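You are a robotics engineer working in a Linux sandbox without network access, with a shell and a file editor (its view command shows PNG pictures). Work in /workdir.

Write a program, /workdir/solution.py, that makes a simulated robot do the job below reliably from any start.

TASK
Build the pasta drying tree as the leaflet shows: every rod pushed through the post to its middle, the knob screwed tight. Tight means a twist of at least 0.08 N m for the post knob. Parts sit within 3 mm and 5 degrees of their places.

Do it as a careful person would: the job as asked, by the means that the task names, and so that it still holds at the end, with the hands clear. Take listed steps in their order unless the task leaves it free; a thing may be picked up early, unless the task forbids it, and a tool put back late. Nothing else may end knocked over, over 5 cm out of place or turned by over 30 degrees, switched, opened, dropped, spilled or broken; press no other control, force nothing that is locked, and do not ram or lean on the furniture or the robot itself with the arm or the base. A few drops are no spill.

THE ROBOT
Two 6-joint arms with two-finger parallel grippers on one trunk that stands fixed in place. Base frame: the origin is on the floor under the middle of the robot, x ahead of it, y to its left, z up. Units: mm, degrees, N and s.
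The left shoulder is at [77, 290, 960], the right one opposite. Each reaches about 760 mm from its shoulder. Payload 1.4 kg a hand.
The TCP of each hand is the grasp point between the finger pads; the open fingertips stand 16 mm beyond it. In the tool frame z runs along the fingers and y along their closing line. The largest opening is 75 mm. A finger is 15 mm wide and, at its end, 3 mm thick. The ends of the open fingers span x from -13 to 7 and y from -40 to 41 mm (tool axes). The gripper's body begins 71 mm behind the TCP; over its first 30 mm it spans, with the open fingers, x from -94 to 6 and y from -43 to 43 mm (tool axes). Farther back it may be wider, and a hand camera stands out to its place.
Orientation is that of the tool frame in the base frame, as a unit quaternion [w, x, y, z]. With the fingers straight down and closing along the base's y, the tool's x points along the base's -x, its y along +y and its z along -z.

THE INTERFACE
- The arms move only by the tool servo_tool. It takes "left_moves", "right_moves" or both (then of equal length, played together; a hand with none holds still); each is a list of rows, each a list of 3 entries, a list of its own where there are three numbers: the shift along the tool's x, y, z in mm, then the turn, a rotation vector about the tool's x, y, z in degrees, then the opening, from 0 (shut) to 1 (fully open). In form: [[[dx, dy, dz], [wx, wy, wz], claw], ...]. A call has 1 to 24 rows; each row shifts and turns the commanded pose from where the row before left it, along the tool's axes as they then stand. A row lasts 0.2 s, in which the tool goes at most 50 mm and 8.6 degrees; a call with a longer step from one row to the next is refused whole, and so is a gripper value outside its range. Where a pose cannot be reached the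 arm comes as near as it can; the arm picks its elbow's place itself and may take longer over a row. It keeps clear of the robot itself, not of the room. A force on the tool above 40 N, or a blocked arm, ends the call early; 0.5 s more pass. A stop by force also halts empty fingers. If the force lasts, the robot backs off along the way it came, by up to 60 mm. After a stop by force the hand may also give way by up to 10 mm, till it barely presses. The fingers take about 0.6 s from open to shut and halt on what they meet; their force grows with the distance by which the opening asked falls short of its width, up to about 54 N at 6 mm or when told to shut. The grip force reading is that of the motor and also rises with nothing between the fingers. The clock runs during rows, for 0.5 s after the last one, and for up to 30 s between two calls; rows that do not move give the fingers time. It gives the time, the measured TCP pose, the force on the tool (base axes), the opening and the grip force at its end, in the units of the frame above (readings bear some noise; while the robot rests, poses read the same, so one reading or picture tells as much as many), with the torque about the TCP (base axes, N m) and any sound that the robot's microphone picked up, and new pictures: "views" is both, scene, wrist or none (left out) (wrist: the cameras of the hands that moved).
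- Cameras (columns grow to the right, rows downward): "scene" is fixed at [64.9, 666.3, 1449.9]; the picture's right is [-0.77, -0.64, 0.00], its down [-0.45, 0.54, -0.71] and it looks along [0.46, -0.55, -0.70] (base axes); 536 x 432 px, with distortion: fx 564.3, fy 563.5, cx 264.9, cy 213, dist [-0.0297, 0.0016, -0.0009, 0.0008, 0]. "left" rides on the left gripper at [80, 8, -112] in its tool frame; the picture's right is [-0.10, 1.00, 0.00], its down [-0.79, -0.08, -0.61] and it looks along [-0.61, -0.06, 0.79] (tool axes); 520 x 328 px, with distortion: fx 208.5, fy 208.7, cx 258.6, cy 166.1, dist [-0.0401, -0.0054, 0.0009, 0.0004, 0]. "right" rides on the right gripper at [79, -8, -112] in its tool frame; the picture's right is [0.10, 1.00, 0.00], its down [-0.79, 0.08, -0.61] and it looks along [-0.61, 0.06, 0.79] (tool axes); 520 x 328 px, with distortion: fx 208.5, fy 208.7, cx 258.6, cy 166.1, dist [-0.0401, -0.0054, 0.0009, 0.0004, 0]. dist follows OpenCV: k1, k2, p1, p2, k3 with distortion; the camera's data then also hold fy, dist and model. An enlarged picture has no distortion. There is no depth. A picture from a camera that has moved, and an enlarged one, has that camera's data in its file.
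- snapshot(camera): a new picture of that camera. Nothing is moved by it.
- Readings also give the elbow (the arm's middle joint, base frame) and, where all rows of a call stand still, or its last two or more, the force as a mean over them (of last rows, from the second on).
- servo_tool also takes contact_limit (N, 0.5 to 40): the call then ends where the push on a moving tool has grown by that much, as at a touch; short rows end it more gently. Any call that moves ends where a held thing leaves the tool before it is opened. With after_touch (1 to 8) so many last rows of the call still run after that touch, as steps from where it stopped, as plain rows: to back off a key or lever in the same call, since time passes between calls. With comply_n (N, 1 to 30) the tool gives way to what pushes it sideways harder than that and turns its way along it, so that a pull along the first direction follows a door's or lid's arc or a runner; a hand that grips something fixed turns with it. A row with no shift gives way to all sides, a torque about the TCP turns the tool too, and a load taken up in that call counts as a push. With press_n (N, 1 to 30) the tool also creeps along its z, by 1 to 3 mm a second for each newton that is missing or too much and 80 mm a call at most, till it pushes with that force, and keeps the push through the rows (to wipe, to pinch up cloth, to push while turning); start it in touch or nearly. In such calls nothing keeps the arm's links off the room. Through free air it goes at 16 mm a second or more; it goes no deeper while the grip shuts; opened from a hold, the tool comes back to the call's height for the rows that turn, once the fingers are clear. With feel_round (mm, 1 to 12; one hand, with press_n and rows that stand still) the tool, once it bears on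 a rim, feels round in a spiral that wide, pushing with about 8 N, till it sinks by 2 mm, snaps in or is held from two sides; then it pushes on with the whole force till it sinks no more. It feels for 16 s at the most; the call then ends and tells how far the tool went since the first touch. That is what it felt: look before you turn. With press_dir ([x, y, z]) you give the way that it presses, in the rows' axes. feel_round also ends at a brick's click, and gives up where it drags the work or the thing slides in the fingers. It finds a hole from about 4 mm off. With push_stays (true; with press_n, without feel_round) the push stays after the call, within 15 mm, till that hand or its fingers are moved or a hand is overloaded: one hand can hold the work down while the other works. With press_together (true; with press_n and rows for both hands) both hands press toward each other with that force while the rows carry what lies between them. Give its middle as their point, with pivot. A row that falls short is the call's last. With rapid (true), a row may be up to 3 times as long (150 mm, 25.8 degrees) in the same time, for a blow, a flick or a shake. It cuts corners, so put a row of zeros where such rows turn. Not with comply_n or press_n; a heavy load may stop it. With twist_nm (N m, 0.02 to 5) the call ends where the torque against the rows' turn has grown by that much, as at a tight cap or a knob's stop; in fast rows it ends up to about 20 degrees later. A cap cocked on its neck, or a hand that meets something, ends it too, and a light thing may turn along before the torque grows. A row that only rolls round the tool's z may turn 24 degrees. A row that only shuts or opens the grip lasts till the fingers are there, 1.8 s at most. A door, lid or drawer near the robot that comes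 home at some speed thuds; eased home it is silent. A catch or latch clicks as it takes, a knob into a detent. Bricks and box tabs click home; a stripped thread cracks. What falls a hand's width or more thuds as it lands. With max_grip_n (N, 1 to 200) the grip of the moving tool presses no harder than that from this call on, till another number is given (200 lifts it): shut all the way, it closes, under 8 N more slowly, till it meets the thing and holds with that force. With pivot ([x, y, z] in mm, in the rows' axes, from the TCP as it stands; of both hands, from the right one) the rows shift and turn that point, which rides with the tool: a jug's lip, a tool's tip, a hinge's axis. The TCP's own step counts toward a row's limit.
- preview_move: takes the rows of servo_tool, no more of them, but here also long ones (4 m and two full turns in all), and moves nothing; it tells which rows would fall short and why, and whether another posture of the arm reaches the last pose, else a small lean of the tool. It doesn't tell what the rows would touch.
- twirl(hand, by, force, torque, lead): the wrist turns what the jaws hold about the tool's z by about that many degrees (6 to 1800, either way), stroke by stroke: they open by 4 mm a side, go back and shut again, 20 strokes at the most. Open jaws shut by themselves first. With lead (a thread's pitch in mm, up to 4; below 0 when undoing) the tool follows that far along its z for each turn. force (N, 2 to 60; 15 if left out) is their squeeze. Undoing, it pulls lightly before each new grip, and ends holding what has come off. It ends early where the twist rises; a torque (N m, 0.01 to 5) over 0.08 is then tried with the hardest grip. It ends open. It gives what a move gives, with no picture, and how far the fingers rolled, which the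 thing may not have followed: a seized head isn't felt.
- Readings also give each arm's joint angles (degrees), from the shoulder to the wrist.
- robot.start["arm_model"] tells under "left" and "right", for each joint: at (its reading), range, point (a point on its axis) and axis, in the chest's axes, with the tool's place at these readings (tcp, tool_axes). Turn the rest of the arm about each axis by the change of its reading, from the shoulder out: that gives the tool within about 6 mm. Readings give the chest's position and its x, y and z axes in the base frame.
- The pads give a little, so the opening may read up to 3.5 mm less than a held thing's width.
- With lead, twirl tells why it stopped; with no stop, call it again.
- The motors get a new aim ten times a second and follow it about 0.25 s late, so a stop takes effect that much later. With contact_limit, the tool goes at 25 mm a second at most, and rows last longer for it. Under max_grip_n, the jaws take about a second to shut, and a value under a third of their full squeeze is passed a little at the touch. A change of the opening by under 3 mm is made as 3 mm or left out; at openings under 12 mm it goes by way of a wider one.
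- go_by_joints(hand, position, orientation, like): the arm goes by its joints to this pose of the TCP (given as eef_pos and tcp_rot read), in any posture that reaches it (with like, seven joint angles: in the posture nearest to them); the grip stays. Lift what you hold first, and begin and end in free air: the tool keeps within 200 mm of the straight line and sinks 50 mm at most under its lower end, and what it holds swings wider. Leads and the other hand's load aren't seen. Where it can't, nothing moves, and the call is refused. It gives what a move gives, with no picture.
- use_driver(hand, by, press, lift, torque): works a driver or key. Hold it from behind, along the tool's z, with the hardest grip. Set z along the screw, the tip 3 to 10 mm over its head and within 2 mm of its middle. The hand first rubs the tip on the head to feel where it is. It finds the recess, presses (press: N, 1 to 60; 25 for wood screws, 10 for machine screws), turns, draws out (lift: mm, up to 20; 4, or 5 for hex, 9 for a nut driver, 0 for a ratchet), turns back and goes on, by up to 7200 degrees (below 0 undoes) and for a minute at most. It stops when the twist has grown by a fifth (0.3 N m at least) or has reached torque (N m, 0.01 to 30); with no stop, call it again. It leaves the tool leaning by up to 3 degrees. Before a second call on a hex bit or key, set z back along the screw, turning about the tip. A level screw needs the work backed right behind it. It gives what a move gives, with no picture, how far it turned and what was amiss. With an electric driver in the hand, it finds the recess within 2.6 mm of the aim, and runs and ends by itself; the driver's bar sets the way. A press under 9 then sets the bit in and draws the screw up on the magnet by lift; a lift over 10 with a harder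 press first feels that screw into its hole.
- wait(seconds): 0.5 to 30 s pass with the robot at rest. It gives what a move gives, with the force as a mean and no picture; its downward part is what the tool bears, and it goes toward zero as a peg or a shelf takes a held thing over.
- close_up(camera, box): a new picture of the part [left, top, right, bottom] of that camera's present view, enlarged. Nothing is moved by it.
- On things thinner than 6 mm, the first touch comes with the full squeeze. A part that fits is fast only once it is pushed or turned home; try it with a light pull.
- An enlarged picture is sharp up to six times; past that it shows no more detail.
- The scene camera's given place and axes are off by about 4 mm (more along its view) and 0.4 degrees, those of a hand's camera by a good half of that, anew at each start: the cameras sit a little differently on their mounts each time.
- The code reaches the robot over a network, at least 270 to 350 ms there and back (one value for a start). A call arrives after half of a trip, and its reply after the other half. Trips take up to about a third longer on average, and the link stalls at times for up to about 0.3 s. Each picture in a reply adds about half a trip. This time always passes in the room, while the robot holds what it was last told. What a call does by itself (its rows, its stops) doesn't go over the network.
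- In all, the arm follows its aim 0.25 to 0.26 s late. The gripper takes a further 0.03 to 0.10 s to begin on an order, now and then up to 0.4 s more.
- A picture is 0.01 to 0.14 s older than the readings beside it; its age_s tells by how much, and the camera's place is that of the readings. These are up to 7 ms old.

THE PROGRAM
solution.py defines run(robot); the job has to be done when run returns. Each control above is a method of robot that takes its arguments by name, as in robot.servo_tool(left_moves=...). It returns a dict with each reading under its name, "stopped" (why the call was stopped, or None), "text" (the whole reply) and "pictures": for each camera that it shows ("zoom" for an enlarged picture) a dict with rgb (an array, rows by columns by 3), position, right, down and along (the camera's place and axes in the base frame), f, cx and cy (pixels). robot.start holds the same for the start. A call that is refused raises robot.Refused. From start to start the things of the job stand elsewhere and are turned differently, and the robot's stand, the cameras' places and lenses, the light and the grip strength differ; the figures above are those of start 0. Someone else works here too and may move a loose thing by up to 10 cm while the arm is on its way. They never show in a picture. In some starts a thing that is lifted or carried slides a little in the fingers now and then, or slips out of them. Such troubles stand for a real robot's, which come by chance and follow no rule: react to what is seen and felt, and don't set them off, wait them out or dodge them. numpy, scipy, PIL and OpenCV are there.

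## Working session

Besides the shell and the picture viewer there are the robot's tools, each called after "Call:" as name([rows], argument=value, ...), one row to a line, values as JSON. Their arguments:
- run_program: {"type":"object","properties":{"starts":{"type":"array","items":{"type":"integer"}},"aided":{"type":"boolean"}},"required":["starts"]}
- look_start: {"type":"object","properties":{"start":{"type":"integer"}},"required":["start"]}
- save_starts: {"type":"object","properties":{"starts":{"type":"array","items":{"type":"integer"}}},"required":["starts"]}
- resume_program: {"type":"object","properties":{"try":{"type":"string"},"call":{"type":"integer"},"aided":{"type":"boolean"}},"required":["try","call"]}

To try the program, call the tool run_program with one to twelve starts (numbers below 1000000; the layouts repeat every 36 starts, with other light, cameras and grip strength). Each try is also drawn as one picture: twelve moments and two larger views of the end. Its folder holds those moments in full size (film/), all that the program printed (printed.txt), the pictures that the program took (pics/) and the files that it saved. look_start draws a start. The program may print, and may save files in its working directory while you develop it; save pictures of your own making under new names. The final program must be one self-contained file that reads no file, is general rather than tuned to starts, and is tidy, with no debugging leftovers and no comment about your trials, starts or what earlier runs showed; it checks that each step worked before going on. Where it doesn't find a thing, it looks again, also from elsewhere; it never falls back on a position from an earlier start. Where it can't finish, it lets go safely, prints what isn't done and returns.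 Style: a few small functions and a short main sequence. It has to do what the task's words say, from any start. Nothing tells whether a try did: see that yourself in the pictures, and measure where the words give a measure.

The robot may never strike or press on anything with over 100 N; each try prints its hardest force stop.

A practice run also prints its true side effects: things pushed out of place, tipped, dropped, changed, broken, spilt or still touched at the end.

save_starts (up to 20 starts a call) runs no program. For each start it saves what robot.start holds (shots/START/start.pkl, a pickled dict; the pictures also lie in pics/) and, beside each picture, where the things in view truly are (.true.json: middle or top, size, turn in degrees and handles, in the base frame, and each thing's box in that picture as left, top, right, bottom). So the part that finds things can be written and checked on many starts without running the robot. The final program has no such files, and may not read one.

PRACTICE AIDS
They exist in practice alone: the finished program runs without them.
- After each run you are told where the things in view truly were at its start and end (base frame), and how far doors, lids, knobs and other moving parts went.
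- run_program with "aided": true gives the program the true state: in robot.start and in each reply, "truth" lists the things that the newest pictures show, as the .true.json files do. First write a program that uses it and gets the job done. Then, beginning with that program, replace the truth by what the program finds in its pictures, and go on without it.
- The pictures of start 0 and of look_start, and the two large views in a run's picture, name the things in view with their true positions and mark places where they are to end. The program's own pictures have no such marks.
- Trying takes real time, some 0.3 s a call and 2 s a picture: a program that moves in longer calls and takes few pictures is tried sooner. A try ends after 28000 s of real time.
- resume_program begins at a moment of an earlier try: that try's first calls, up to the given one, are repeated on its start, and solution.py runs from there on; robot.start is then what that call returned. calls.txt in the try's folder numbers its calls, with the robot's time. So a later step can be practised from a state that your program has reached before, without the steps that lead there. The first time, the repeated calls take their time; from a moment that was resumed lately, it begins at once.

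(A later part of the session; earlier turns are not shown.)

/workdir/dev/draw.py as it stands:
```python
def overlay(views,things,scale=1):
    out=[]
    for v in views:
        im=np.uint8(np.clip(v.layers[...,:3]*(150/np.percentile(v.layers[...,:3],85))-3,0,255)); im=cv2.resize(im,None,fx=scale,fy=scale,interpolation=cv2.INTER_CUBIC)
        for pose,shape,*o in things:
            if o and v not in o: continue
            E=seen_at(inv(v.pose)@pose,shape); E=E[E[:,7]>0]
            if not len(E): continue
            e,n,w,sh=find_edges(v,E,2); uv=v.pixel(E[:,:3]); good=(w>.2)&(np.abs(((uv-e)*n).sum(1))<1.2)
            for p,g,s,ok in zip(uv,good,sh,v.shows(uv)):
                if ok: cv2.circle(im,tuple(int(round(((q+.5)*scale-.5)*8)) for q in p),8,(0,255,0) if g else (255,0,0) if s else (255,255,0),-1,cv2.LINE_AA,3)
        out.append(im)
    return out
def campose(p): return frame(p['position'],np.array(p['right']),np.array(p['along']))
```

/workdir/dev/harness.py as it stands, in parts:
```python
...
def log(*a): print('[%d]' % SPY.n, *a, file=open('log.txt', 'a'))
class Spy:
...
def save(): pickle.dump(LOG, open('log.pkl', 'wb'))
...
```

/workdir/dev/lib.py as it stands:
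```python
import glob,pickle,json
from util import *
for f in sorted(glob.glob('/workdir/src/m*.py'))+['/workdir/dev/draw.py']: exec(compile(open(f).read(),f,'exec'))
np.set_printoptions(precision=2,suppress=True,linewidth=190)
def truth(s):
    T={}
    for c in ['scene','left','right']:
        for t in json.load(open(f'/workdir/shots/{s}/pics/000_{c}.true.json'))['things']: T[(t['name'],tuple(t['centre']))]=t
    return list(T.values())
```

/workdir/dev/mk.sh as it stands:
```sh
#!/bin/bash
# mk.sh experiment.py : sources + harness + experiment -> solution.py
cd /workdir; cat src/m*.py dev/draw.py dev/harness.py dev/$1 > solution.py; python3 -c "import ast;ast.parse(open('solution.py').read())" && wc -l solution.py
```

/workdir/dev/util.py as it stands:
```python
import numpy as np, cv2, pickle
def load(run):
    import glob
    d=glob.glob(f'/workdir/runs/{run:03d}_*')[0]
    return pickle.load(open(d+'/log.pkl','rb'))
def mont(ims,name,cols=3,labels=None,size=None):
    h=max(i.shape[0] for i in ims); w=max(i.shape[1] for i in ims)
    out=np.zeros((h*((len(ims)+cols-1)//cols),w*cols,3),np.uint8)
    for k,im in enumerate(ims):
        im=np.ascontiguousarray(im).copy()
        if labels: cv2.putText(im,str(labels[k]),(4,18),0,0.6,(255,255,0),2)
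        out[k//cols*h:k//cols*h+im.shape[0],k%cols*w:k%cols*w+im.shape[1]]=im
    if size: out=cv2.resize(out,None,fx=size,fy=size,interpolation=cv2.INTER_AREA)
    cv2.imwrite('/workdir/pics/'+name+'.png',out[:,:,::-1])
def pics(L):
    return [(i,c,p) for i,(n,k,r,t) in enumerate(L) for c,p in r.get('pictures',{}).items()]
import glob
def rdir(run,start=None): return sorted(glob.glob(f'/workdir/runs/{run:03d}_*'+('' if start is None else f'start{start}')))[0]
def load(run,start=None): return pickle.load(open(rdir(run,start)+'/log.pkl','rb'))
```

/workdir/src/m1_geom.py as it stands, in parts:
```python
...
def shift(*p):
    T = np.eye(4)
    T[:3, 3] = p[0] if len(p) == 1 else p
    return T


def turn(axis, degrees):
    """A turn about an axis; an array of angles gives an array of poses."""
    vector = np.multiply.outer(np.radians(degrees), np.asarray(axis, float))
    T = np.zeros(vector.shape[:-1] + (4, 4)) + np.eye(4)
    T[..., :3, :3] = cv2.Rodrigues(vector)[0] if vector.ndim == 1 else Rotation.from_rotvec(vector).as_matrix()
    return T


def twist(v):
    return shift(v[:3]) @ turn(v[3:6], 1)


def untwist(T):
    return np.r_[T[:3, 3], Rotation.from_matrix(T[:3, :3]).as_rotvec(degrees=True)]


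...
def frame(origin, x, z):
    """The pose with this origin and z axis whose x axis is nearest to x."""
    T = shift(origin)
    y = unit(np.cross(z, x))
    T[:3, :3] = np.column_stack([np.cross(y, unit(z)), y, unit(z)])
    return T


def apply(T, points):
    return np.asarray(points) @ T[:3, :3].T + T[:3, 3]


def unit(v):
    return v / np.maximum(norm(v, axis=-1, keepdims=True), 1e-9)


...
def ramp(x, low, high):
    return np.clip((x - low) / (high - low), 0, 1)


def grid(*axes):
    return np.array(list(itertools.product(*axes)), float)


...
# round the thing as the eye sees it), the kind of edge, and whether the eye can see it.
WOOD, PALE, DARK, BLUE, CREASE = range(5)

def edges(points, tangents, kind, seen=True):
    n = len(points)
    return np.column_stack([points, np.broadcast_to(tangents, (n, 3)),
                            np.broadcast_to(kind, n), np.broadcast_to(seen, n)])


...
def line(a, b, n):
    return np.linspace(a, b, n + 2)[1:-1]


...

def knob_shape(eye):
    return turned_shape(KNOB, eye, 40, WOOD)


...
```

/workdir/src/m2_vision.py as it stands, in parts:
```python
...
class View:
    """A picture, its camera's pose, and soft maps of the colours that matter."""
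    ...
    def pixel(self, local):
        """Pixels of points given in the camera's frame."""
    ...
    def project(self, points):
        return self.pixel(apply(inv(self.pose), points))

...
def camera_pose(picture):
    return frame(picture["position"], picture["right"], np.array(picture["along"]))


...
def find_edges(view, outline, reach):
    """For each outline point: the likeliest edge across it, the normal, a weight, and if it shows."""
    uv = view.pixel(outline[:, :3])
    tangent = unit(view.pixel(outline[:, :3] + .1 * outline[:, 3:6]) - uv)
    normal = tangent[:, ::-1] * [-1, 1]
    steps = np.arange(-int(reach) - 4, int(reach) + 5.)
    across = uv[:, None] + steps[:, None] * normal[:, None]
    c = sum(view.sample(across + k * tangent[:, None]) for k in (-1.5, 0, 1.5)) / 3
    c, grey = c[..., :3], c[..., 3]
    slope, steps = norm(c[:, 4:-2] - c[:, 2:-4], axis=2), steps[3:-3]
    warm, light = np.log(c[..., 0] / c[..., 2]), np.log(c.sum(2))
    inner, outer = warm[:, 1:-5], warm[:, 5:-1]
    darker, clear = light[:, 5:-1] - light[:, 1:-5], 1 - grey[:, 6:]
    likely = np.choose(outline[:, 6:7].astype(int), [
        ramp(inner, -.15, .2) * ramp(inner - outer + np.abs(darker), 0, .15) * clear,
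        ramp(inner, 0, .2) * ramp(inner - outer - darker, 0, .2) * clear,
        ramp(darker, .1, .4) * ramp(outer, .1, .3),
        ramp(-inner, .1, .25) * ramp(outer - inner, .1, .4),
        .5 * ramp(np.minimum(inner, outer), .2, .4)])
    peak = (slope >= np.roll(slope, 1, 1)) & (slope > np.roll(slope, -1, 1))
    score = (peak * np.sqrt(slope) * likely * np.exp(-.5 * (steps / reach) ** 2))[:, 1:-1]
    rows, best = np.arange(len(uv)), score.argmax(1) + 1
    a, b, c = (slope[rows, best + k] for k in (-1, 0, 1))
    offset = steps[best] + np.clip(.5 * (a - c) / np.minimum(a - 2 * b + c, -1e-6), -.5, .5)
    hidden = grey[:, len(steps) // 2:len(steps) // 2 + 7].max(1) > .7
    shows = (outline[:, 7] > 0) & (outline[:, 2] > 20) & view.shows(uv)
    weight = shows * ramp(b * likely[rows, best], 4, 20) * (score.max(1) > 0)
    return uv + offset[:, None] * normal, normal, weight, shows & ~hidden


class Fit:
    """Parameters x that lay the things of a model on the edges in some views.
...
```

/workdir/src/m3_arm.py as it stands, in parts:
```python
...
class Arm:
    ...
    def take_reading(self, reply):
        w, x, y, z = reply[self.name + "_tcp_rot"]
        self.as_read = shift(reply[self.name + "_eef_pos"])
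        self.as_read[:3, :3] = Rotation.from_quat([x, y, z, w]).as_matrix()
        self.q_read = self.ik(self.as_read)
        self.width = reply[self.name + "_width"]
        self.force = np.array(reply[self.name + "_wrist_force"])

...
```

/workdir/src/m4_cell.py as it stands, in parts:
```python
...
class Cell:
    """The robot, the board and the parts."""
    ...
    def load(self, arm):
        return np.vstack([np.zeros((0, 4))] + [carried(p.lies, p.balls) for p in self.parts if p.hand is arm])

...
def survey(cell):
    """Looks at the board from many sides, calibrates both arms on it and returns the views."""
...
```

View /workdir/pics/a.png

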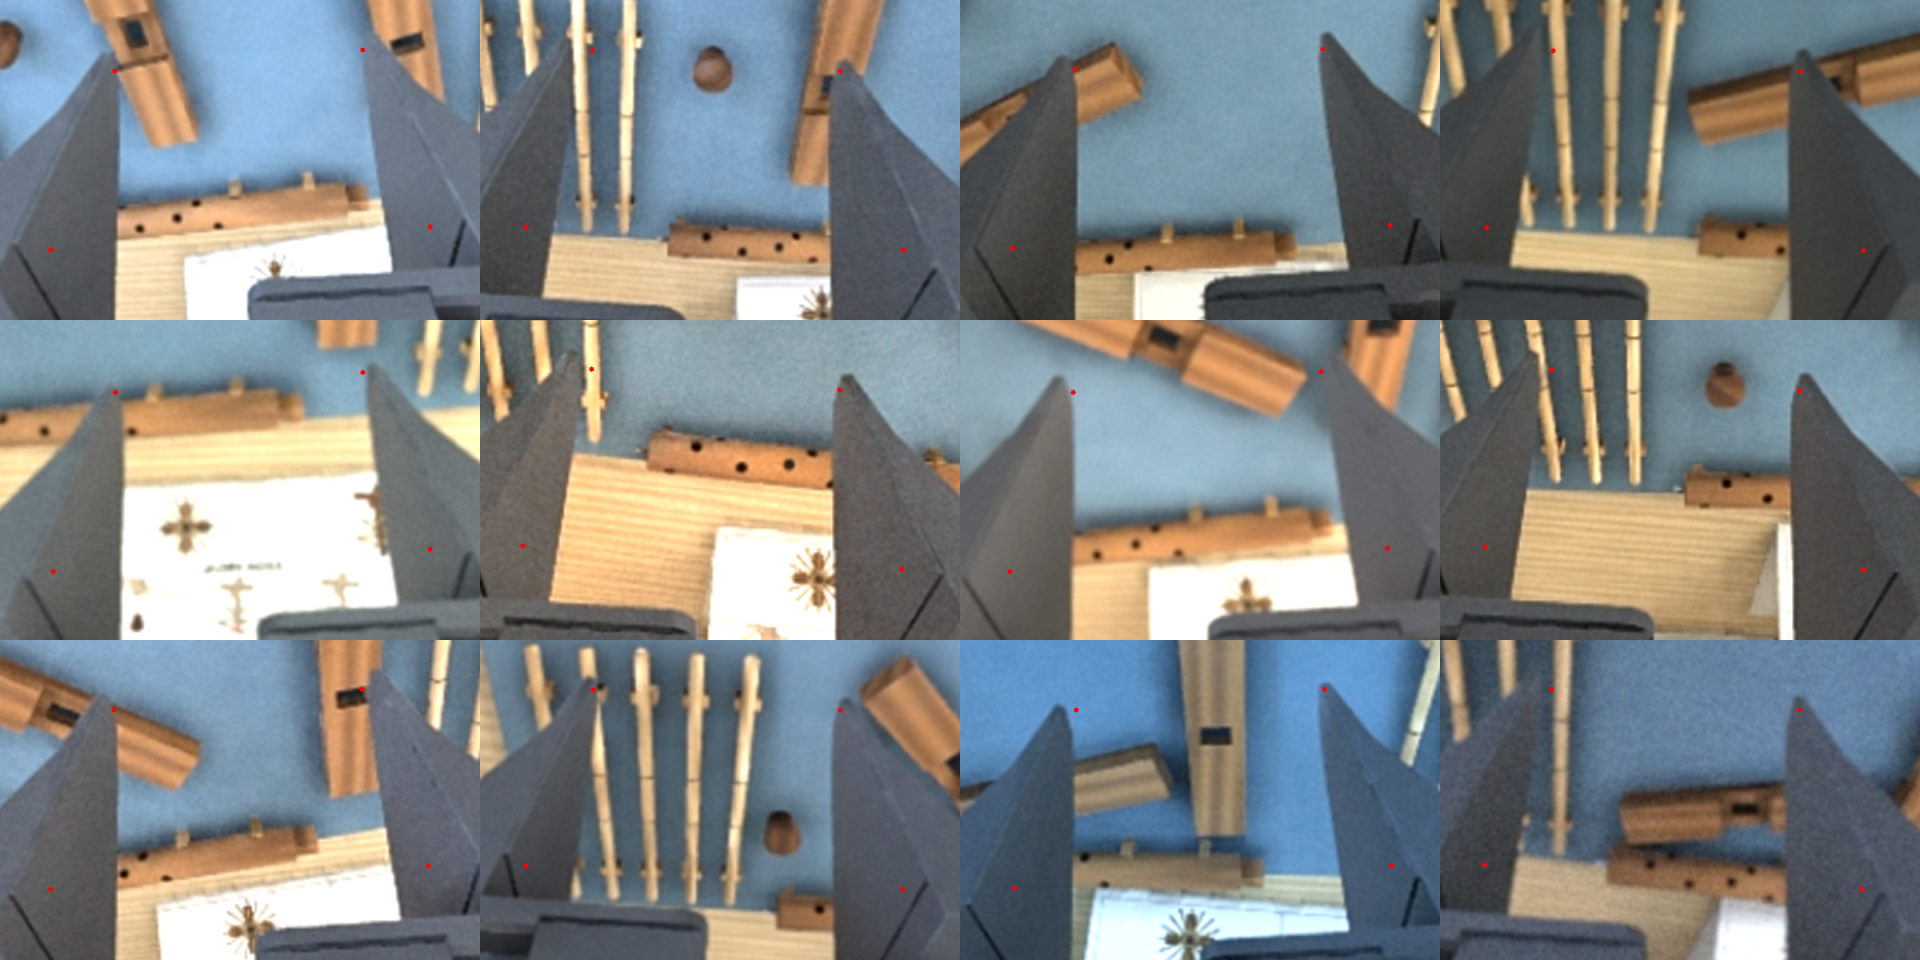

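```bash
cd /workdir; cat > dev/e2.py <<'E'
def run(robot):
    robot = Spy(robot); cell = Cell(robot); V = []
    try:
        t0 = time.process_time(); V = survey(cell)
        log('views', len(V), 'cpu', time.process_time() - t0, 'board', untwist(cell.board), robot.truth['dowel board']['centre'])
    except Exception: log(traceback.format_exc())
    finally: save()
E
dev/mk.sh e2.py
```

```text
819 solution.py
```

Call:
run_program(starts=[0,3,4,7,9,13,15,16], aided=true)

```text
start 0: the program ran to its end; ended at 126 s after 41 calls; force stops 0; side effects: none; picture: runs/010_start0/film.png
truly, at the start (base frame, mm): lower foot middle [411.0, 28.0, 764.0], turned 4.0 degrees; cross foot middle [450.0, 241.0, 764.0], turned 10.0 degrees; drilled post middle [622.0, 46.0, 774.0], turned -138.0 degrees; drying rod middle [488.0, 398.0, 765.0], turned -1.0 degrees; drying rod middle [487.0, 358.0, 765.0], turned -1.0 degrees; drying rod middle [487.0, 318.0, 765.0], turned -1.0 degrees; drying rod middle [482.0, -152.0, 765.0], turned -1.0 degrees; drying rod middle [481.0, -192.0, 765.0], turned -1.0 degrees; drying rod middle [481.0, -232.0, 765.0], turned -1.0 degrees; drying rod middle [480.0, -272.0, 765.0], turned -1.0 degrees; drying rod middle [480.0, -312.0, 765.0], turned -1.0 degrees; post knob middle [397.0, -80.0, 771.0], turned 164.0 degrees; dowel board middle [484.0, 43.0, 757.0], turned -91.0 degrees
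truly, at the end (base frame, mm): lower foot middle [411.0, 28.0, 764.0], turned 4.0 degrees; cross foot middle [450.0, 241.0, 764.0], turned 10.0 degrees; drilled post middle [622.0, 46.0, 774.0], turned -138.0 degrees; drying rod middle [488.0, 398.0, 765.0], turned -1.0 degrees; drying rod middle [487.0, 358.0, 765.0], turned -1.0 degrees; drying rod middle [487.0, 318.0, 765.0], turned -1.0 degrees; drying rod middle [482.0, -152.0, 765.0], turned -1.0 degrees; drying rod middle [481.0, -192.0, 765.0], turned -1.0 degrees; drying rod middle [481.0, -232.0, 765.0], turned -1.0 degrees; drying rod middle [480.0, -272.0, 765.0], turned -1.0 degrees; drying rod middle [480.0, -312.0, 765.0], turned -1.0 degrees; post knob middle [397.0, -80.0, 771.0], turned 164.0 degrees; dowel board middle [484.0, 43.0, 757.0], turned -91.0 degrees

start 3: the program ran to its end; ended at 122 s after 41 calls; force stops 0; side effects: none; picture: runs/010_start3/film.png
truly, at the start (base frame, mm): lower foot middle [467.0, 57.0, 764.0], turned 47.0 degrees; cross foot middle [491.0, 278.0, 764.0], turned 0.0 degrees; drilled post middle [659.0, 78.0, 774.0], turned -137.0 degrees; drying rod middle [522.0, 428.0, 765.0], turned 0.0 degrees; drying rod middle [522.0, 388.0, 765.0], turned 0.0 degrees; drying rod middle [521.0, 348.0, 765.0], turned 0.0 degrees; drying rod middle [521.0, -122.0, 765.0], turned 0.0 degrees; drying rod middle [521.0, -162.0, 765.0], turned 0.0 degrees; drying rod middle [521.0, -202.0, 765.0], turned 0.0 degrees; drying rod middle [521.0, -242.0, 765.0], turned 0.0 degrees; drying rod middle [520.0, -282.0, 765.0], turned 0.0 degrees; post knob middle [550.0, -81.0, 771.0], turned 53.0 degrees; dowel board middle [521.0, 73.0, 757.0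], turned -90.0 degrees
truly, at the end (base frame, mm): lower foot middle [467.0, 57.0, 764.0], turned 47.0 degrees; cross foot middle [491.0, 278.0, 764.0], turned 0.0 degrees; drilled post middle [659.0, 78.0, 774.0], turned -137.0 degrees; drying rod middle [522.0, 428.0, 765.0], turned 0.0 degrees; drying rod middle [522.0, 388.0, 765.0], turned 0.0 degrees; drying rod middle [521.0, 348.0, 765.0], turned 0.0 degrees; drying rod middle [521.0, -122.0, 765.0], turned 0.0 degrees; drying rod middle [521.0, -162.0, 765.0], turned 0.0 degrees; drying rod middle [521.0, -202.0, 765.0], turned 0.0 degrees; drying rod middle [521.0, -242.0, 765.0], turned 0.0 degrees; drying rod middle [520.0, -282.0, 765.0], turned 0.0 degrees; post knob middle [550.0, -81.0, 771.0], turned 53.0 degrees; dowel board middle [521.0, 73.0, 757.0], turned -90.0 degrees

start 4: the program ran to its end; ended at 119 s after 41 calls; force stops 0; side effects: none; picture: runs/010_start4/film.png
truly, at the start (base frame, mm): lower foot middle [532.0, -47.0, 764.0], turned 106.0 degrees; cross foot middle [458.0, 103.0, 764.0], turned -178.0 degrees; drilled post middle [622.0, -14.0, 774.0], turned -138.0 degrees; drying rod middle [486.0, 337.0, 765.0], turned 0.0 degrees; drying rod middle [485.0, 297.0, 765.0], turned 0.0 degrees; drying rod middle [485.0, 257.0, 765.0], turned 0.0 degrees; drying rod middle [483.0, -213.0, 765.0], turned 0.0 degrees; drying rod middle [483.0, -253.0, 765.0], turned 0.0 degrees; drying rod middle [483.0, -293.0, 765.0], turned 0.0 degrees; drying rod middle [482.0, -333.0, 765.0], turned 0.0 degrees; drying rod middle [482.0, -373.0, 765.0], turned 0.0 degrees; post knob middle [301.0, -122.0, 759.0], turned -26.0 degrees; dowel board middle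 [484.0, -18.0, 757.0], turned -90.0 degrees
truly, at the end (base frame, mm): lower foot middle [532.0, -47.0, 764.0], turned 106.0 degrees; cross foot middle [458.0, 103.0, 764.0], turned -178.0 degrees; drilled post middle [622.0, -14.0, 774.0], turned -138.0 degrees; drying rod middle [486.0, 337.0, 765.0], turned 0.0 degrees; drying rod middle [485.0, 297.0, 765.0], turned 0.0 degrees; drying rod middle [485.0, 257.0, 765.0], turned 0.0 degrees; drying rod middle [483.0, -213.0, 765.0], turned 0.0 degrees; drying rod middle [483.0, -253.0, 765.0], turned 0.0 degrees; drying rod middle [483.0, -293.0, 765.0], turned 0.0 degrees; drying rod middle [482.0, -333.0, 765.0], turned 0.0 degrees; drying rod middle [482.0, -373.0, 765.0], turned 0.0 degrees; post knob middle [301.0, -122.0, 759.0], turned -26.0 degrees; dowel board middle [484.0, -18.0, 757.0], turned -90.0 degrees

start 7: the program ran to its end; ended at 116 s after 41 calls; force stops 0; side effects: none; picture: runs/010_start7/film.png
truly, at the start (base frame, mm): lower foot middle [343.0, -114.0, 764.0], turned -90.0 degrees; cross foot middle [343.0, 91.0, 764.0], turned 0.0 degrees; drilled post middle [511.0, -109.0, 774.0], turned -137.0 degrees; drying rod middle [374.0, 241.0, 765.0], turned 0.0 degrees; drying rod middle [374.0, 201.0, 765.0], turned 0.0 degrees; drying rod middle [374.0, 161.0, 765.0], turned 0.0 degrees; drying rod middle [372.0, -309.0, 765.0], turned 0.0 degrees; drying rod middle [372.0, -349.0, 765.0], turned 0.0 degrees; drying rod middle [372.0, -389.0, 765.0], turned 0.0 degrees; drying rod middle [372.0, -429.0, 765.0], turned 0.0 degrees; drying rod middle [372.0, -469.0, 765.0], turned 0.0 degrees; post knob middle [420.0, -145.0, 771.0], turned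 65.0 degrees; dowel board middle [373.0, -114.0, 757.0], turned -90.0 degrees; drying tree leaflet middle [678.0, 73.0, 873.0], turned -88.0 degrees
truly, at the end (base frame, mm): lower foot middle [343.0, -114.0, 764.0], turned -90.0 degrees; cross foot middle [343.0, 91.0, 764.0], turned 0.0 degrees; drilled post middle [511.0, -109.0, 774.0], turned -137.0 degrees; drying rod middle [374.0, 241.0, 765.0], turned 0.0 degrees; drying rod middle [374.0, 201.0, 765.0], turned 0.0 degrees; drying rod middle [374.0, 161.0, 765.0], turned 0.0 degrees; drying rod middle [372.0, -309.0, 765.0], turned 0.0 degrees; drying rod middle [372.0, -349.0, 765.0], turned 0.0 degrees; drying rod middle [372.0, -389.0, 765.0], turned 0.0 degrees; drying rod middle [372.0, -429.0, 765.0], turned 0.0 degrees; drying rod middle [372.0, -469.0, 765.0], turned 0.0 degrees; post knob middle [420.0, -145.0, 771.0], turned 65.0 degrees; dowel board middle [373.0, -114.0, 757.0], turned -90.0 degrees; orange middle [81.0, 628.0, 832.0], turned -86.0 degrees; apple middle [148.0, 654.0, 827.0], turned -160.0 degrees; mandarin middle [139.0, 679.0, 878.0], turned 160.0 degrees

start 9: the program ran to its end; ended at 118 s after 41 calls; force stops 0; side effects: none; picture: runs/010_start9/film.png
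truly, at the start (base frame, mm): lower foot middle [426.0, -57.0, 764.0], turned -69.0 degrees; cross foot middle [400.0, 125.0, 764.0], turned 164.0 degrees; drilled post middle [568.0, -12.0, 774.0], turned -138.0 degrees; drying rod middle [438.0, 341.0, 765.0], turned -1.0 degrees; drying rod middle [437.0, 301.0, 765.0], turned -1.0 degrees; drying rod middle [436.0, 261.0, 765.0], turned -1.0 degrees; drying rod middle [425.0, -209.0, 765.0], turned -1.0 degrees; drying rod middle [425.0, -249.0, 765.0], turned -1.0 degrees; drying rod middle [424.0, -289.0, 765.0], turned -1.0 degrees; drying rod middle [423.0, -329.0, 765.0], turned -1.0 degrees; drying rod middle [422.0, -369.0, 765.0], turned -1.0 degrees; post knob middle [315.0, -118.0, 771.0], turned -18.0 degrees; dowel board middle [430.0, -14.0, 757.0], turned -91.0 degrees
truly, at the end (base frame, mm): lower foot middle [426.0, -57.0, 764.0], turned -69.0 degrees; cross foot middle [400.0, 125.0, 764.0], turned 164.0 degrees; drilled post middle [568.0, -12.0, 774.0], turned -138.0 degrees; drying rod middle [438.0, 341.0, 765.0], turned -1.0 degrees; drying rod middle [437.0, 301.0, 765.0], turned -1.0 degrees; drying rod middle [436.0, 261.0, 765.0], turned -1.0 degrees; drying rod middle [425.0, -209.0, 765.0], turned -1.0 degrees; drying rod middle [425.0, -249.0, 765.0], turned -1.0 degrees; drying rod middle [424.0, -289.0, 765.0], turned -1.0 degrees; drying rod middle [423.0, -329.0, 765.0], turned -1.0 degrees; drying rod middle [422.0, -369.0, 765.0], turned -1.0 degrees; post knob middle [315.0, -118.0, 771.0], turned -18.0 degrees; dowel board middle [430.0, -14.0, 757.0], turned -91.0 degrees

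start 13: the program ran to its end; ended at 117 s after 41 calls; force stops 0; side effects: none; picture: runs/010_start13/film.png
truly, at the start (base frame, mm): lower foot middle [363.0, 0.0, 764.0], turned -97.0 degrees; cross foot middle [445.0, 174.0, 764.0], turned 170.0 degrees; drilled post middle [612.0, -9.0, 774.0], turned -137.0 degrees; drying rod middle [475.0, 342.0, 765.0], turned 0.0 degrees; drying rod middle [475.0, 302.0, 765.0], turned 0.0 degrees; drying rod middle [474.0, 262.0, 765.0], turned 0.0 degrees; drying rod middle [473.0, -208.0, 765.0], turned 0.0 degrees; drying rod middle [473.0, -248.0, 765.0], turned 0.0 degrees; drying rod middle [473.0, -288.0, 765.0], turned 0.0 degrees; drying rod middle [473.0, -328.0, 765.0], turned 0.0 degrees; drying rod middle [472.0, -368.0, 765.0], turned 0.0 degrees; post knob middle [545.0, -46.0, 771.0], turned 30.0 degrees; dowel board middle [474.0, -13.0, 757.0], turned -90.0 degrees
truly, at the end (base frame, mm): lower foot middle [363.0, 0.0, 764.0], turned -97.0 degrees; cross foot middle [445.0, 174.0, 764.0], turned 170.0 degrees; drilled post middle [612.0, -9.0, 774.0], turned -137.0 degrees; drying rod middle [475.0, 342.0, 765.0], turned 0.0 degrees; drying rod middle [475.0, 302.0, 765.0], turned 0.0 degrees; drying rod middle [474.0, 262.0, 765.0], turned 0.0 degrees; drying rod middle [473.0, -208.0, 765.0], turned 0.0 degrees; drying rod middle [473.0, -248.0, 765.0], turned 0.0 degrees; drying rod middle [473.0, -288.0, 765.0], turned 0.0 degrees; drying rod middle [473.0, -328.0, 765.0], turned 0.0 degrees; drying rod middle [472.0, -368.0, 765.0], turned 0.0 degrees; post knob middle [545.0, -46.0, 771.0], turned 30.0 degrees; dowel board middle [474.0, -13.0, 757.0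], turned -90.0 degrees

start 15: the program ran to its end; ended at 114 s after 41 calls; force stops 0; side effects: none; picture: runs/010_start15/film.png
truly, at the start (base frame, mm): lower foot middle [481.0, -51.0, 764.0], turned 113.0 degrees; cross foot middle [551.0, 428.0, 760.0], turned -179.0 degrees; drilled post middle [667.0, 22.0, 774.0], turned -136.0 degrees; drying rod middle [523.0, 369.0, 765.0], turned 1.0 degrees; drying rod middle [524.0, 329.0, 765.0], turned 1.0 degrees; drying rod middle [524.0, 289.0, 765.0], turned 1.0 degrees; drying rod middle [532.0, -181.0, 765.0], turned 1.0 degrees; drying rod middle [533.0, -221.0, 765.0], turned 1.0 degrees; drying rod middle [534.0, -261.0, 765.0], turned 1.0 degrees; drying rod middle [534.0, -301.0, 765.0], turned 1.0 degrees; drying rod middle [535.0, -341.0, 765.0], turned 1.0 degrees; post knob middle [363.0, -79.0, 771.0], turned -138.0 degrees; dowel board middle [529.0, 14.0, 757.0], turned -89.0 degrees
truly, at the end (base frame, mm): lower foot middle [481.0, -51.0, 764.0], turned 113.0 degrees; cross foot middle [551.0, 428.0, 760.0], turned -179.0 degrees; drilled post middle [667.0, 22.0, 774.0], turned -136.0 degrees; drying rod middle [523.0, 369.0, 765.0], turned 1.0 degrees; drying rod middle [524.0, 329.0, 765.0], turned 1.0 degrees; drying rod middle [524.0, 289.0, 765.0], turned 1.0 degrees; drying rod middle [532.0, -181.0, 765.0], turned 1.0 degrees; drying rod middle [533.0, -221.0, 765.0], turned 1.0 degrees; drying rod middle [534.0, -261.0, 765.0], turned 1.0 degrees; drying rod middle [534.0, -301.0, 765.0], turned 1.0 degrees; drying rod middle [535.0, -341.0, 765.0], turned 1.0 degrees; post knob middle [363.0, -79.0, 771.0], turned -138.0 degrees

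start 16: the program ran to its end; ended at 116 s after 41 calls; force stops 0; side effects: none; picture: runs/010_start16/film.png
truly, at the start (base frame, mm): lower foot middle [361.0, -51.0, 764.0], turned -95.0 degrees; cross foot middle [293.0, 124.0, 764.0], turned 1.0 degrees; drilled post middle [464.0, -73.0, 774.0], turned -136.0 degrees; drying rod middle [320.0, 274.0, 765.0], turned 1.0 degrees; drying rod middle [321.0, 234.0, 765.0], turned 1.0 degrees; drying rod middle [322.0, 194.0, 765.0], turned 1.0 degrees; drying rod middle [330.0, -276.0, 765.0], turned 1.0 degrees; drying rod middle [331.0, -316.0, 765.0], turned 1.0 degrees; drying rod middle [331.0, -356.0, 765.0], turned 1.0 degrees; drying rod middle [332.0, -396.0, 765.0], turned 1.0 degrees; drying rod middle [333.0, -436.0, 765.0], turned 1.0 degrees; post knob middle [179.0, -132.0, 771.0], turned 119.0 degrees; dowel board middle [326.0, -81.0, 757.0], turned -89.0 degrees; drying tree leaflet middle [658.0, 85.0, 873.0], turned -82.0 degrees
truly, at the end (base frame, mm): lower foot middle [361.0, -51.0, 764.0], turned -95.0 degrees; cross foot middle [293.0, 124.0, 764.0], turned 1.0 degrees; drilled post middle [464.0, -73.0, 774.0], turned -136.0 degrees; drying rod middle [320.0, 274.0, 765.0], turned 1.0 degrees; drying rod middle [321.0, 234.0, 765.0], turned 1.0 degrees; drying rod middle [322.0, 194.0, 765.0], turned 1.0 degrees; drying rod middle [330.0, -276.0, 765.0], turned 1.0 degrees; drying rod middle [331.0, -316.0, 765.0], turned 1.0 degrees; drying rod middle [331.0, -356.0, 765.0], turned 1.0 degrees; drying rod middle [332.0, -396.0, 765.0], turned 1.0 degrees; drying rod middle [333.0, -436.0, 765.0], turned 1.0 degrees; post knob middle [179.0,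 -132.0, 771.0], turned 119.0 degrees; dowel board middle [326.0, -81.0, 757.0], turned -89.0 degrees
```

```bash
cd /workdir; cat runs/010*/log.txt
```

```text
[41] views 18 cpu 26.173346824 board [483.99  48.86 752.     0.     0.    -0.29] [484.0, 43.0, 757.0]
[41] views 18 cpu 22.404129479999998 board [469.59  -5.65 752.     0.     0.     1.07] [474.0, -13.0, 757.0]
[41] views 18 cpu 18.955095625 board [533.53   9.32 752.     0.     0.     0.35] [529.0, 14.0, 757.0]
[41] views 16 cpu 18.900712324 board [322.36 -85.46 752.     0.     0.    -1.2 ] [326.0, -81.0, 757.0]
[41] views 17 cpu 23.488836774 board [524.92  52.7  752.     0.     0.    -2.83] [521.0, 73.0, 757.0]
[41] views 18 cpu 22.223851146 board [489.64 -24.48 752.     0.     0.    -0.51] [484.0, -18.0, 757.0]
[41] views 16 cpu 16.679662675 board [ 367.99 -121.97  752.      0.      0.     -1.91] [373.0, -114.0, 757.0]
[41] views 18 cpu 22.00053775 board [437.25  -7.31 752.     0.     0.    -0.46] [430.0, -14.0, 757.0]
```

```bash
cd /workdir/dev; cat >> lib.py <<'E'
def survey_views(run,s):
    L=load(run,s)
    class Rb: start=L[0][2]
    c=Cell(Rb); V=[]
    for n,k,r,t in L[1:]:
        if 'left_eef_pos' in r:
            for a in c.arms: a.take_reading(r)
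        elif n=='snapshot':
            a=c.left if k['camera']=='left' else c.right; p=r['pictures'][a.name]
            v=View(p,camera_pose(p),a.balance); v.given,v.q_read,v.arm=camera_pose(p),a.q_read,a; V.append(v)
    return c,V
def true_board(s):
    T=truth(s); b=[t for t in T if t['name']=='dowel board'][0]
    ys=np.array([t['centre'][:2] for t in T if t['name']=='drying rod']); return shift(*b['centre'][:2],752)@turn(Z,-np.degrees(np.polyfit(ys[:,1],ys[:,0],1)[0]))
E
cat > t10.py <<'E'
from lib import *
ims=[]
for s in (0,3,4):
    c,V=survey_views(10,s)
    for a in c.arms:
        G=np.median([np.hypot(*[norm(cv2.Sobel(np.log(v.layers[...,:3]+10),-1,*d),axis=2) for d in((1,0),(0,1))]) for v in V if v.arm is a],0)
        im=cv2.resize(np.uint8(np.clip(G*80,0,255)),None,fx=2,fy=2,interpolation=cv2.INTER_CUBIC)[240:600,200:900]; ims.append(np.dstack([im]*3))
mont(ims,'a',2)
E
python3 t10.py
```

```text
(no output)
```

View /workdir/pics/a.png

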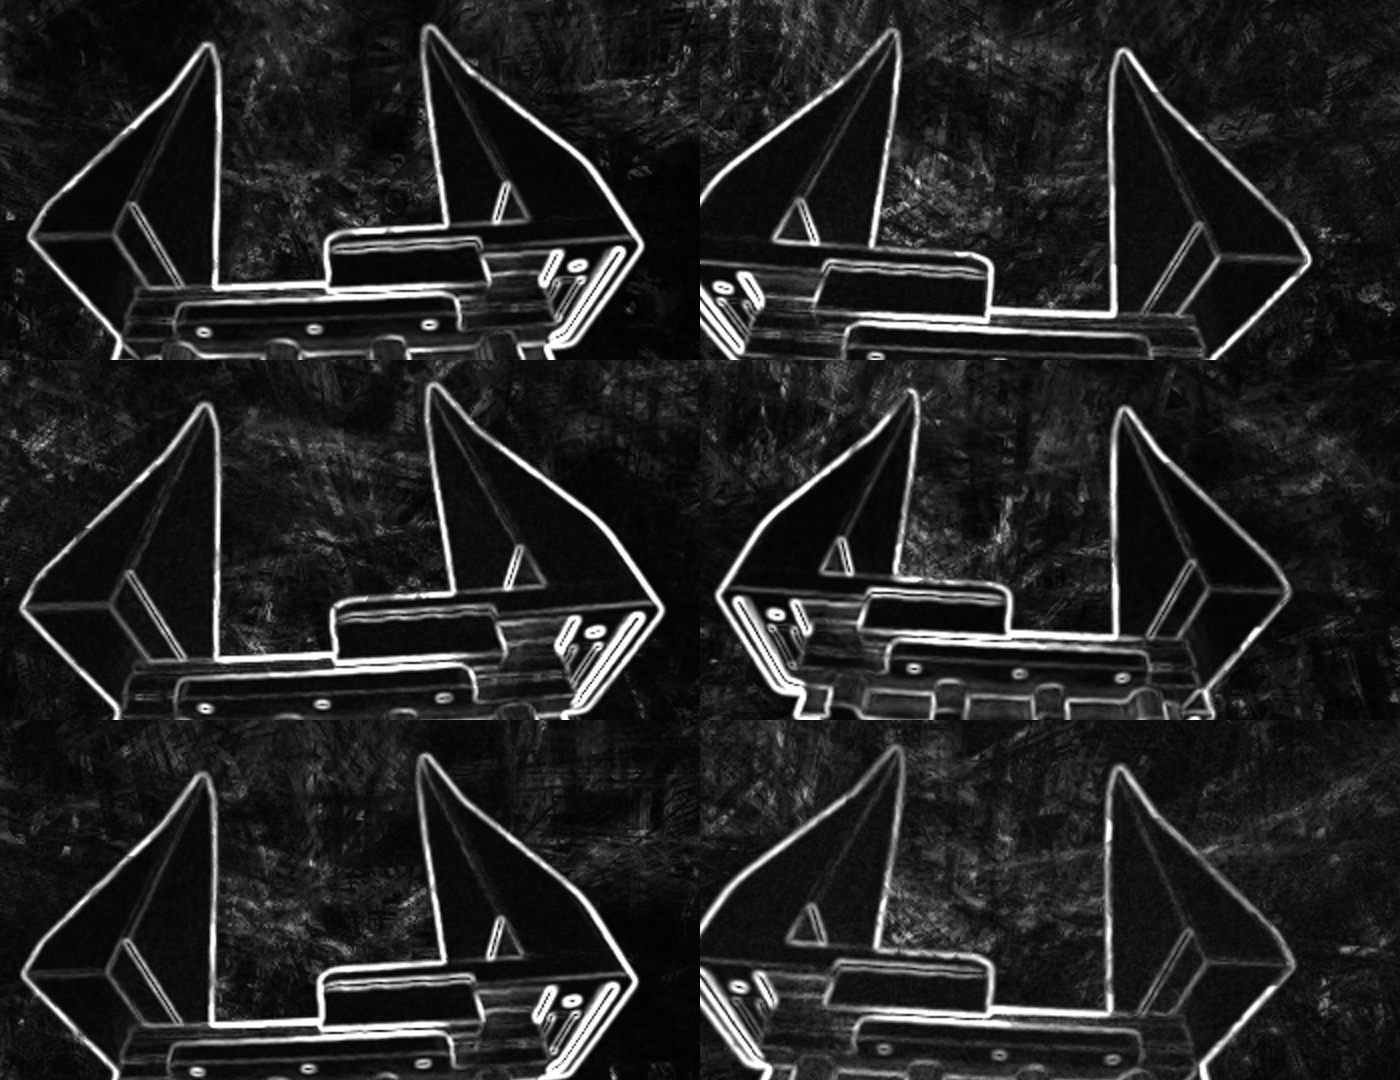

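```bash
cd /workdir/dev; cat > t10.py <<'E'
from lib import *
from scipy.ndimage import map_coordinates
from scipy.optimize import minimize
D=[]
for s in (0,3,4,7,9,13,15,16):
    c,V=survey_views(10,s)
    for a in c.arms:
        G=np.median([np.hypot(*[norm(cv2.Sobel(np.log(v.layers[...,:3]+10),-1,*d),axis=2) for d in((1,0),(0,1))]) for v in V if v.arm is a],0)
        a.wide.pose=a.camera=frame([79.6,8*a.side,-112.25],[-.1*a.side,1,0],np.array([-60.94,-5.97*a.side,79.06])) if 0 else a.camera
        D.append((s,a,np.minimum(G,2)))
v=D[0][1].wide
pl=np.array([(215,280),(217,70),(200,48),(168,92),(75,175),(28,237)])/2+[100,120]; pr=np.array([(448,240),(424,52),(437,30),(470,68),(585,160),(643,245)])/2+[100,120]
P=np.array([least_squares(lambda p:np.r_[v.project(p*[1,-1,1])-a,v.project(p)-b],[0,40,0.]).x for a,b in zip(pl,pr)]); print(P)
SEG=[(0,1),(2,3),(3,4),(4,5)]
def pts(P): 
    Q=np.vstack([np.linspace(P[i],P[j],12)[1:-1] for i,j in SEG]); T=np.vstack([np.tile(unit(P[j]-P[i]),(10,1)) for i,j in SEG]); return np.vstack([Q,Q*[1,-1,1]]),np.vstack([T,T*[1,-1,1]])
def proj(a,m,Q): return a.wide.pixel(apply(inv(twist(m)@a.camera),Q))
M=np.zeros((16,6)); Q,T=pts(P)
for k,(s,a,G) in enumerate(D):
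    Gb=cv2.GaussianBlur(G,(0,0),2); C=grid(*[np.arange(-7,7.1,1.4)]*3)
    M[k,:3]=max(C,key=lambda m:map_coordinates(Gb,proj(a,np.r_[m,0,0,0],Q).T[::-1],order=1).sum())
P0=P.copy()
for it,reach in enumerate((4,4,3,2,2,2)):
    Q,T=pts(P); E=[]
    for m,(s,a,G) in zip(M,D):
        uv=proj(a,m,Q); t=unit(proj(a,m,Q+.1*T)-uv); n=t[:,::-1]*[-1,1]; st=np.arange(-reach,reach+.01,.1)
        g=map_coordinates(G,np.moveaxis(uv[:,None]+st[:,None]*n[:,None],-1,0)[::-1],order=1); w=np.maximum(g-.6*g.max(1,keepdims=True),0)
        E.append((uv+((w*st).sum(1)/w.sum(1))[:,None]*n,n))
    def res(x):
        P=x[:18].reshape(6,3); M=x[18:].reshape(16,6); Q,_=pts(P)
        return np.r_[np.concatenate([((proj(a,m,Q)-e)*n).sum(1) for m,(s,a,G),(e,n) in zip(M,D,E)])*.7,(M/[2.3,2.3,2.3,.25,.25,.25]).ravel(),(P-P0).ravel()/5]
    r=least_squares(res,np.r_[P.ravel(),M.ravel()],loss='soft_l1',f_scale=1); P=r.x[:18].reshape(6,3); M=r.x[18:].reshape(16,6)
print(P,np.std(r.fun[:1280])/.7); 
for m,(s,a,G) in zip(M,D): print(s,a.name,m)
print(M.mean(0),M.std(0))
E
python3 t10.py
```

```text
[[-43.53  37.55 -40.35]
 [ -9.4   40.32  22.87]
 [  0.34  44.53  23.06]
 [  2.34  48.07  -5.75]
 [-12.91  75.99 -29.35]
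 [-13.56  78.19 -53.98]]/workdir/dev/t10.py:28: RuntimeWarning: invalid value encountered in divide
  E.append((uv+((w*st).sum(1)/w.sum(1))[:,None]*n,n))
Traceback (most recent call last):
  File "/workdir/dev/t10.py", line 32, in <module>
    r=least_squares(res,np.r_[P.ravel(),M.ravel()],loss='soft_l1',f_scale=1); P=r.x[:18].reshape(6,3); M=r.x[18:].reshape(16,6)
ValueError: Residuals are not finite in the initial point.
```

```bash
cd /workdir/dev; python3 - <<'E'
s=open('t10.py').read()
s=s.replace("P=np.array([least_squares(lambda p:np.r_[v.project(p*[1,-1,1])-a,v.project(p)-b],[0,40,0.]).x for a,b in zip(pl,pr)]); print(P)",
"P=np.array([least_squares(lambda p:np.r_[v.project(p*[1,-1,1])-a,v.project(p)-b,(p[1]-y)*100],[0,40,0.]).x for a,b,y in zip(pl,pr,(37.5,37.5,41,44,53,58))]); print(P)")
s=s.replace("/w.sum(1))","/(w.sum(1)+1e-9))").replace("(P-P0).ravel()/5]","((P-P0)/[[9,.1,9],[9,.1,9],[9,.7,9],[9,4,9],[20,20,20],[20,20,20]]).ravel()]").replace("(4,4,3,2,2,2)","(5,5,4,4,3,2,2,2)")
open('t10.py','w').write(s)
E
python3 t10.py
```

```text
[[-43.36  37.5  -40.45]
 [ -3.39  37.5   13.73]
 [  6.45  41.    12.61]
 [  8.76  44.   -14.61]
 [ 14.97  53.   -54.39]
 [ 10.51  58.   -69.08]]
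[[ -43.23   37.51  -40.5 ]
 [  -5.2    37.49   15.16]
 [   7.98   40.82    3.09]
 [   7.28   44.56  -13.89]
 [  14.53   54.14  -57.18]
 [  10.02   61.74 -101.43]] 0.4749547997045762
0 left [-0.01 -0.16 -1.42  0.13 -0.09  0.  ]
0 right [-1.25  3.85  4.09 -0.08 -0.07 -0.05]
3 left [-1.94 -1.2   1.49 -0.14 -0.19  0.1 ]
3 right [ 3.72 -0.05 -4.43  0.05  0.15 -0.05]
4 left [ 2.03  2.03  1.36 -0.34  0.14  0.06]
4 right [ 0.53  3.59 -0.04 -0.07  0.02 -0.03]
7 left [-0.43  0.89 -1.85 -0.28  0.04  0.09]
7 right [-1.05  0.23  1.45 -0.17 -0.01 -0.02]
9 left [ 3.94  0.19 -3.45 -0.19  0.06  0.04]
9 right [ 0.4   2.66 -1.37 -0.14 -0.11 -0.07]
13 left [-1.76 -2.67  1.48  0.1  -0.02  0.05]
13 right [-0.37  0.55  1.61  0.01 -0.08 -0.04]
15 left [ 0.8   0.77 -1.16 -0.15  0.09  0.08]
15 right [-1.99  3.49 -0.12 -0.09 -0.03 -0.08]
16 left [-2.88 -1.16  3.54 -0.04 -0.02  0.06]
16 right [ 4.29 -2.26 -0.65  0.51  0.09 -0.02]
[ 0.25  0.67  0.03 -0.05 -0.    0.01] [2.15 1.95 2.25 0.19 0.09 0.06]
```

```bash
cd /workdir/dev; sed -i 's/SEG=\[(0,1),(2,3),(3,4),(4,5)\]/SEG=[(0,1),(2,3),(3,4)]/; s/r.fun\[:1280\]/r.fun[:960]/' t10.py; cat >> t10.py <<'E'
Q,T=pts(P)
for m,(s,a,G) in zip(M,D):
    def sc(t,G): return -map_coordinates(G,proj(a,np.r_[t,0,0,0],Q).T[::-1],order=1).sum()
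    G1=cv2.GaussianBlur(np.minimum(G,1.5),(0,0),1.2); t=min(grid(*[np.arange(-7.5,8,1.5)]*3),key=lambda t:sc(t,G1))
    t=minimize(sc,t,(G1,),method='Powell').x; print(t-m[:3],end=' ')
E
python3 t10.py
```

```text
[[-43.36  37.5  -40.45]
 [ -3.39  37.5   13.73]
 [  6.45  41.    12.61]
 [  8.76  44.   -14.61]
 [ 14.97  53.   -54.39]
 [ 10.51  58.   -69.08]]
[[-43.3   37.51 -40.48]
 [ -5.2   37.49  14.93]
 [  7.2   40.78   6.98]
 [  8.37  43.89 -15.39]
 [  9.21  58.39 -52.36]
 [ 10.51  58.   -69.08]] 0.23655416329411463
0 left [-0.07 -0.17 -1.22  0.11  0.01 -0.05]
0 right [-1.28  3.89  4.26 -0.03 -0.01 -0.  ]
3 left [-1.99 -1.21  1.68 -0.13 -0.04  0.06]
3 right [ 3.9  -0.04 -4.89 -0.03  0.01  0.  ]
4 left [ 2.11  1.98  1.12 -0.07  0.    0.03]
4 right [ 0.52  3.63 -0.05 -0.04  0.02  0.01]
7 left [-0.4   0.87 -2.07 -0.12  0.01  0.05]
7 right [-1.05  0.28  1.36 -0.16 -0.04  0.05]
9 left [ 4.06  0.2  -3.69 -0.02 -0.03  0.01]
9 right [ 0.38  2.7  -1.2  -0.01 -0.03 -0.  ]
13 left [-1.8  -2.7   1.5  -0.    0.01  0.01]
13 right [-0.4   0.59  1.72 -0.04 -0.02  0.01]
15 left [ 0.95  0.79 -1.68 -0.08  0.03  0.04]
15 right [-2.    3.52 -0.16  0.06  0.   -0.04]
16 left [-2.89 -1.19  3.47 -0.    0.02  0.01]
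16 right [ 4.33 -2.23 -0.59  0.09  0.06 -0.04]
[ 0.27  0.68 -0.03 -0.03 -0.    0.01] [2.2  1.96 2.36 0.07 0.03 0.03]
[ 0.11  0.1  -0.52] [-0.08  0.01  0.19] [ 0.09 -0.11 -0.38] [ 0.03  0.02 -0.15] [-0.04 -0.08  0.18] [ 0.19 -0.   -0.79] [ 0.62 -0.01 -2.43] [ 0.01 -0.09 -0.07] [ 0.3   0.01 -1.1 ] [-0.01 -0.03 -0.13] [-0.01 -0.04 -0.06] [-0.03 -0.02 -0.02] [ 0.2  -0.03 -0.82] [ 0.08  0.06 -0.58] [-0.29 -0.03  0.94] [ 0.17  0.04 -0.65] 
```

```bash
cd /workdir; python3 - <<'E'
s=open('src/m1_geom.py').read()
s=s.replace("WOOD, PALE, DARK, BLUE, CREASE = range(5)","WOOD, PALE, DARK, BLUE, CREASE, GREY = range(6)")
s=s.replace('''def knob_shape(eye):''','''def fingers_shape(eye):
    """The open fingers in the tool's frame, as the hand's own camera sees them."""
    sides = [([-5.2, 37.5, 14.9], [-43.3, 37.5, -40.5]), ([8.4, 43.9, -15.4], [7.2, 40.8, 7]),
             ([9.2, 58.4, -52.4], [8.4, 43.9, -15.4])]
    return np.vstack([edges(line(a, b, 10) * [1, s, 1], s * unit(np.subtract(b, a)) * [1, s, 1], GREY)
                      for a, b in sides for s in (1, -1)])


def knob_shape(eye):''')
open('src/m1_geom.py','w').write(s)
s=open('src/m2_vision.py').read()
s=s.replace('''        .5 * ramp(np.minimum(inner, outer), .2, .4)])''','''        .5 * ramp(np.minimum(inner, outer), .2, .4),
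        grey[:, :-6] * clear])''')
open('src/m2_vision.py','w').write(s)
E
cd dev; cat > t11.py <<'E'
from lib import *
import copy
for s in (0,3,4,7,9,13,15,16):
    c,V=survey_views(10,s)
    for a in c.arms:
        W=[copy.copy(v) for v in V if v.arm is a]
        for w in W: w.pose=a.camera
        f=Fit(W,lambda x:[(inv(twist(x)),fingers_shape)],[3,3,3,.05,.05,.05],(10,6,3,2)); print(s,a.name,f.x[:3],f.count,'%.2f'%f.share)
mont(overlay(W[:2],[(f.poses[0],fingers_shape)],2),'a',2)
E
python3 t11.py
```

```text
0 left [-0.02 -0.14 -1.47] 483 1.00
0 right [-1.32  3.89  4.29] 470 0.96
3 left [-2.01 -1.29  1.68] 465 1.00
3 right [ 4.04 -0.07 -5.53] 464 1.00
4 left [2.21 1.95 0.89] 481 1.00
4 right [0.48 3.63 0.03] 451 1.00
7 left [-0.2   0.82 -2.65] 453 1.00
7 right [-1.07  0.23  1.45] 477 0.99
9 left [ 4.1   0.11 -3.74] 469 0.99
9 right [ 0.54  2.66 -1.73] 471 0.99
13 left [-1.84 -2.71  1.53] 495 0.99
13 right [-0.41  0.58  1.68] 484 0.97
15 left [ 0.98  0.77 -2.1 ] 458 1.00
15 right [-2.    3.55 -0.58] 435 1.00
16 left [-2.91 -1.22  3.58] 485 1.00
16 right [ 4.47 -2.23 -1.29] 477 0.97
```

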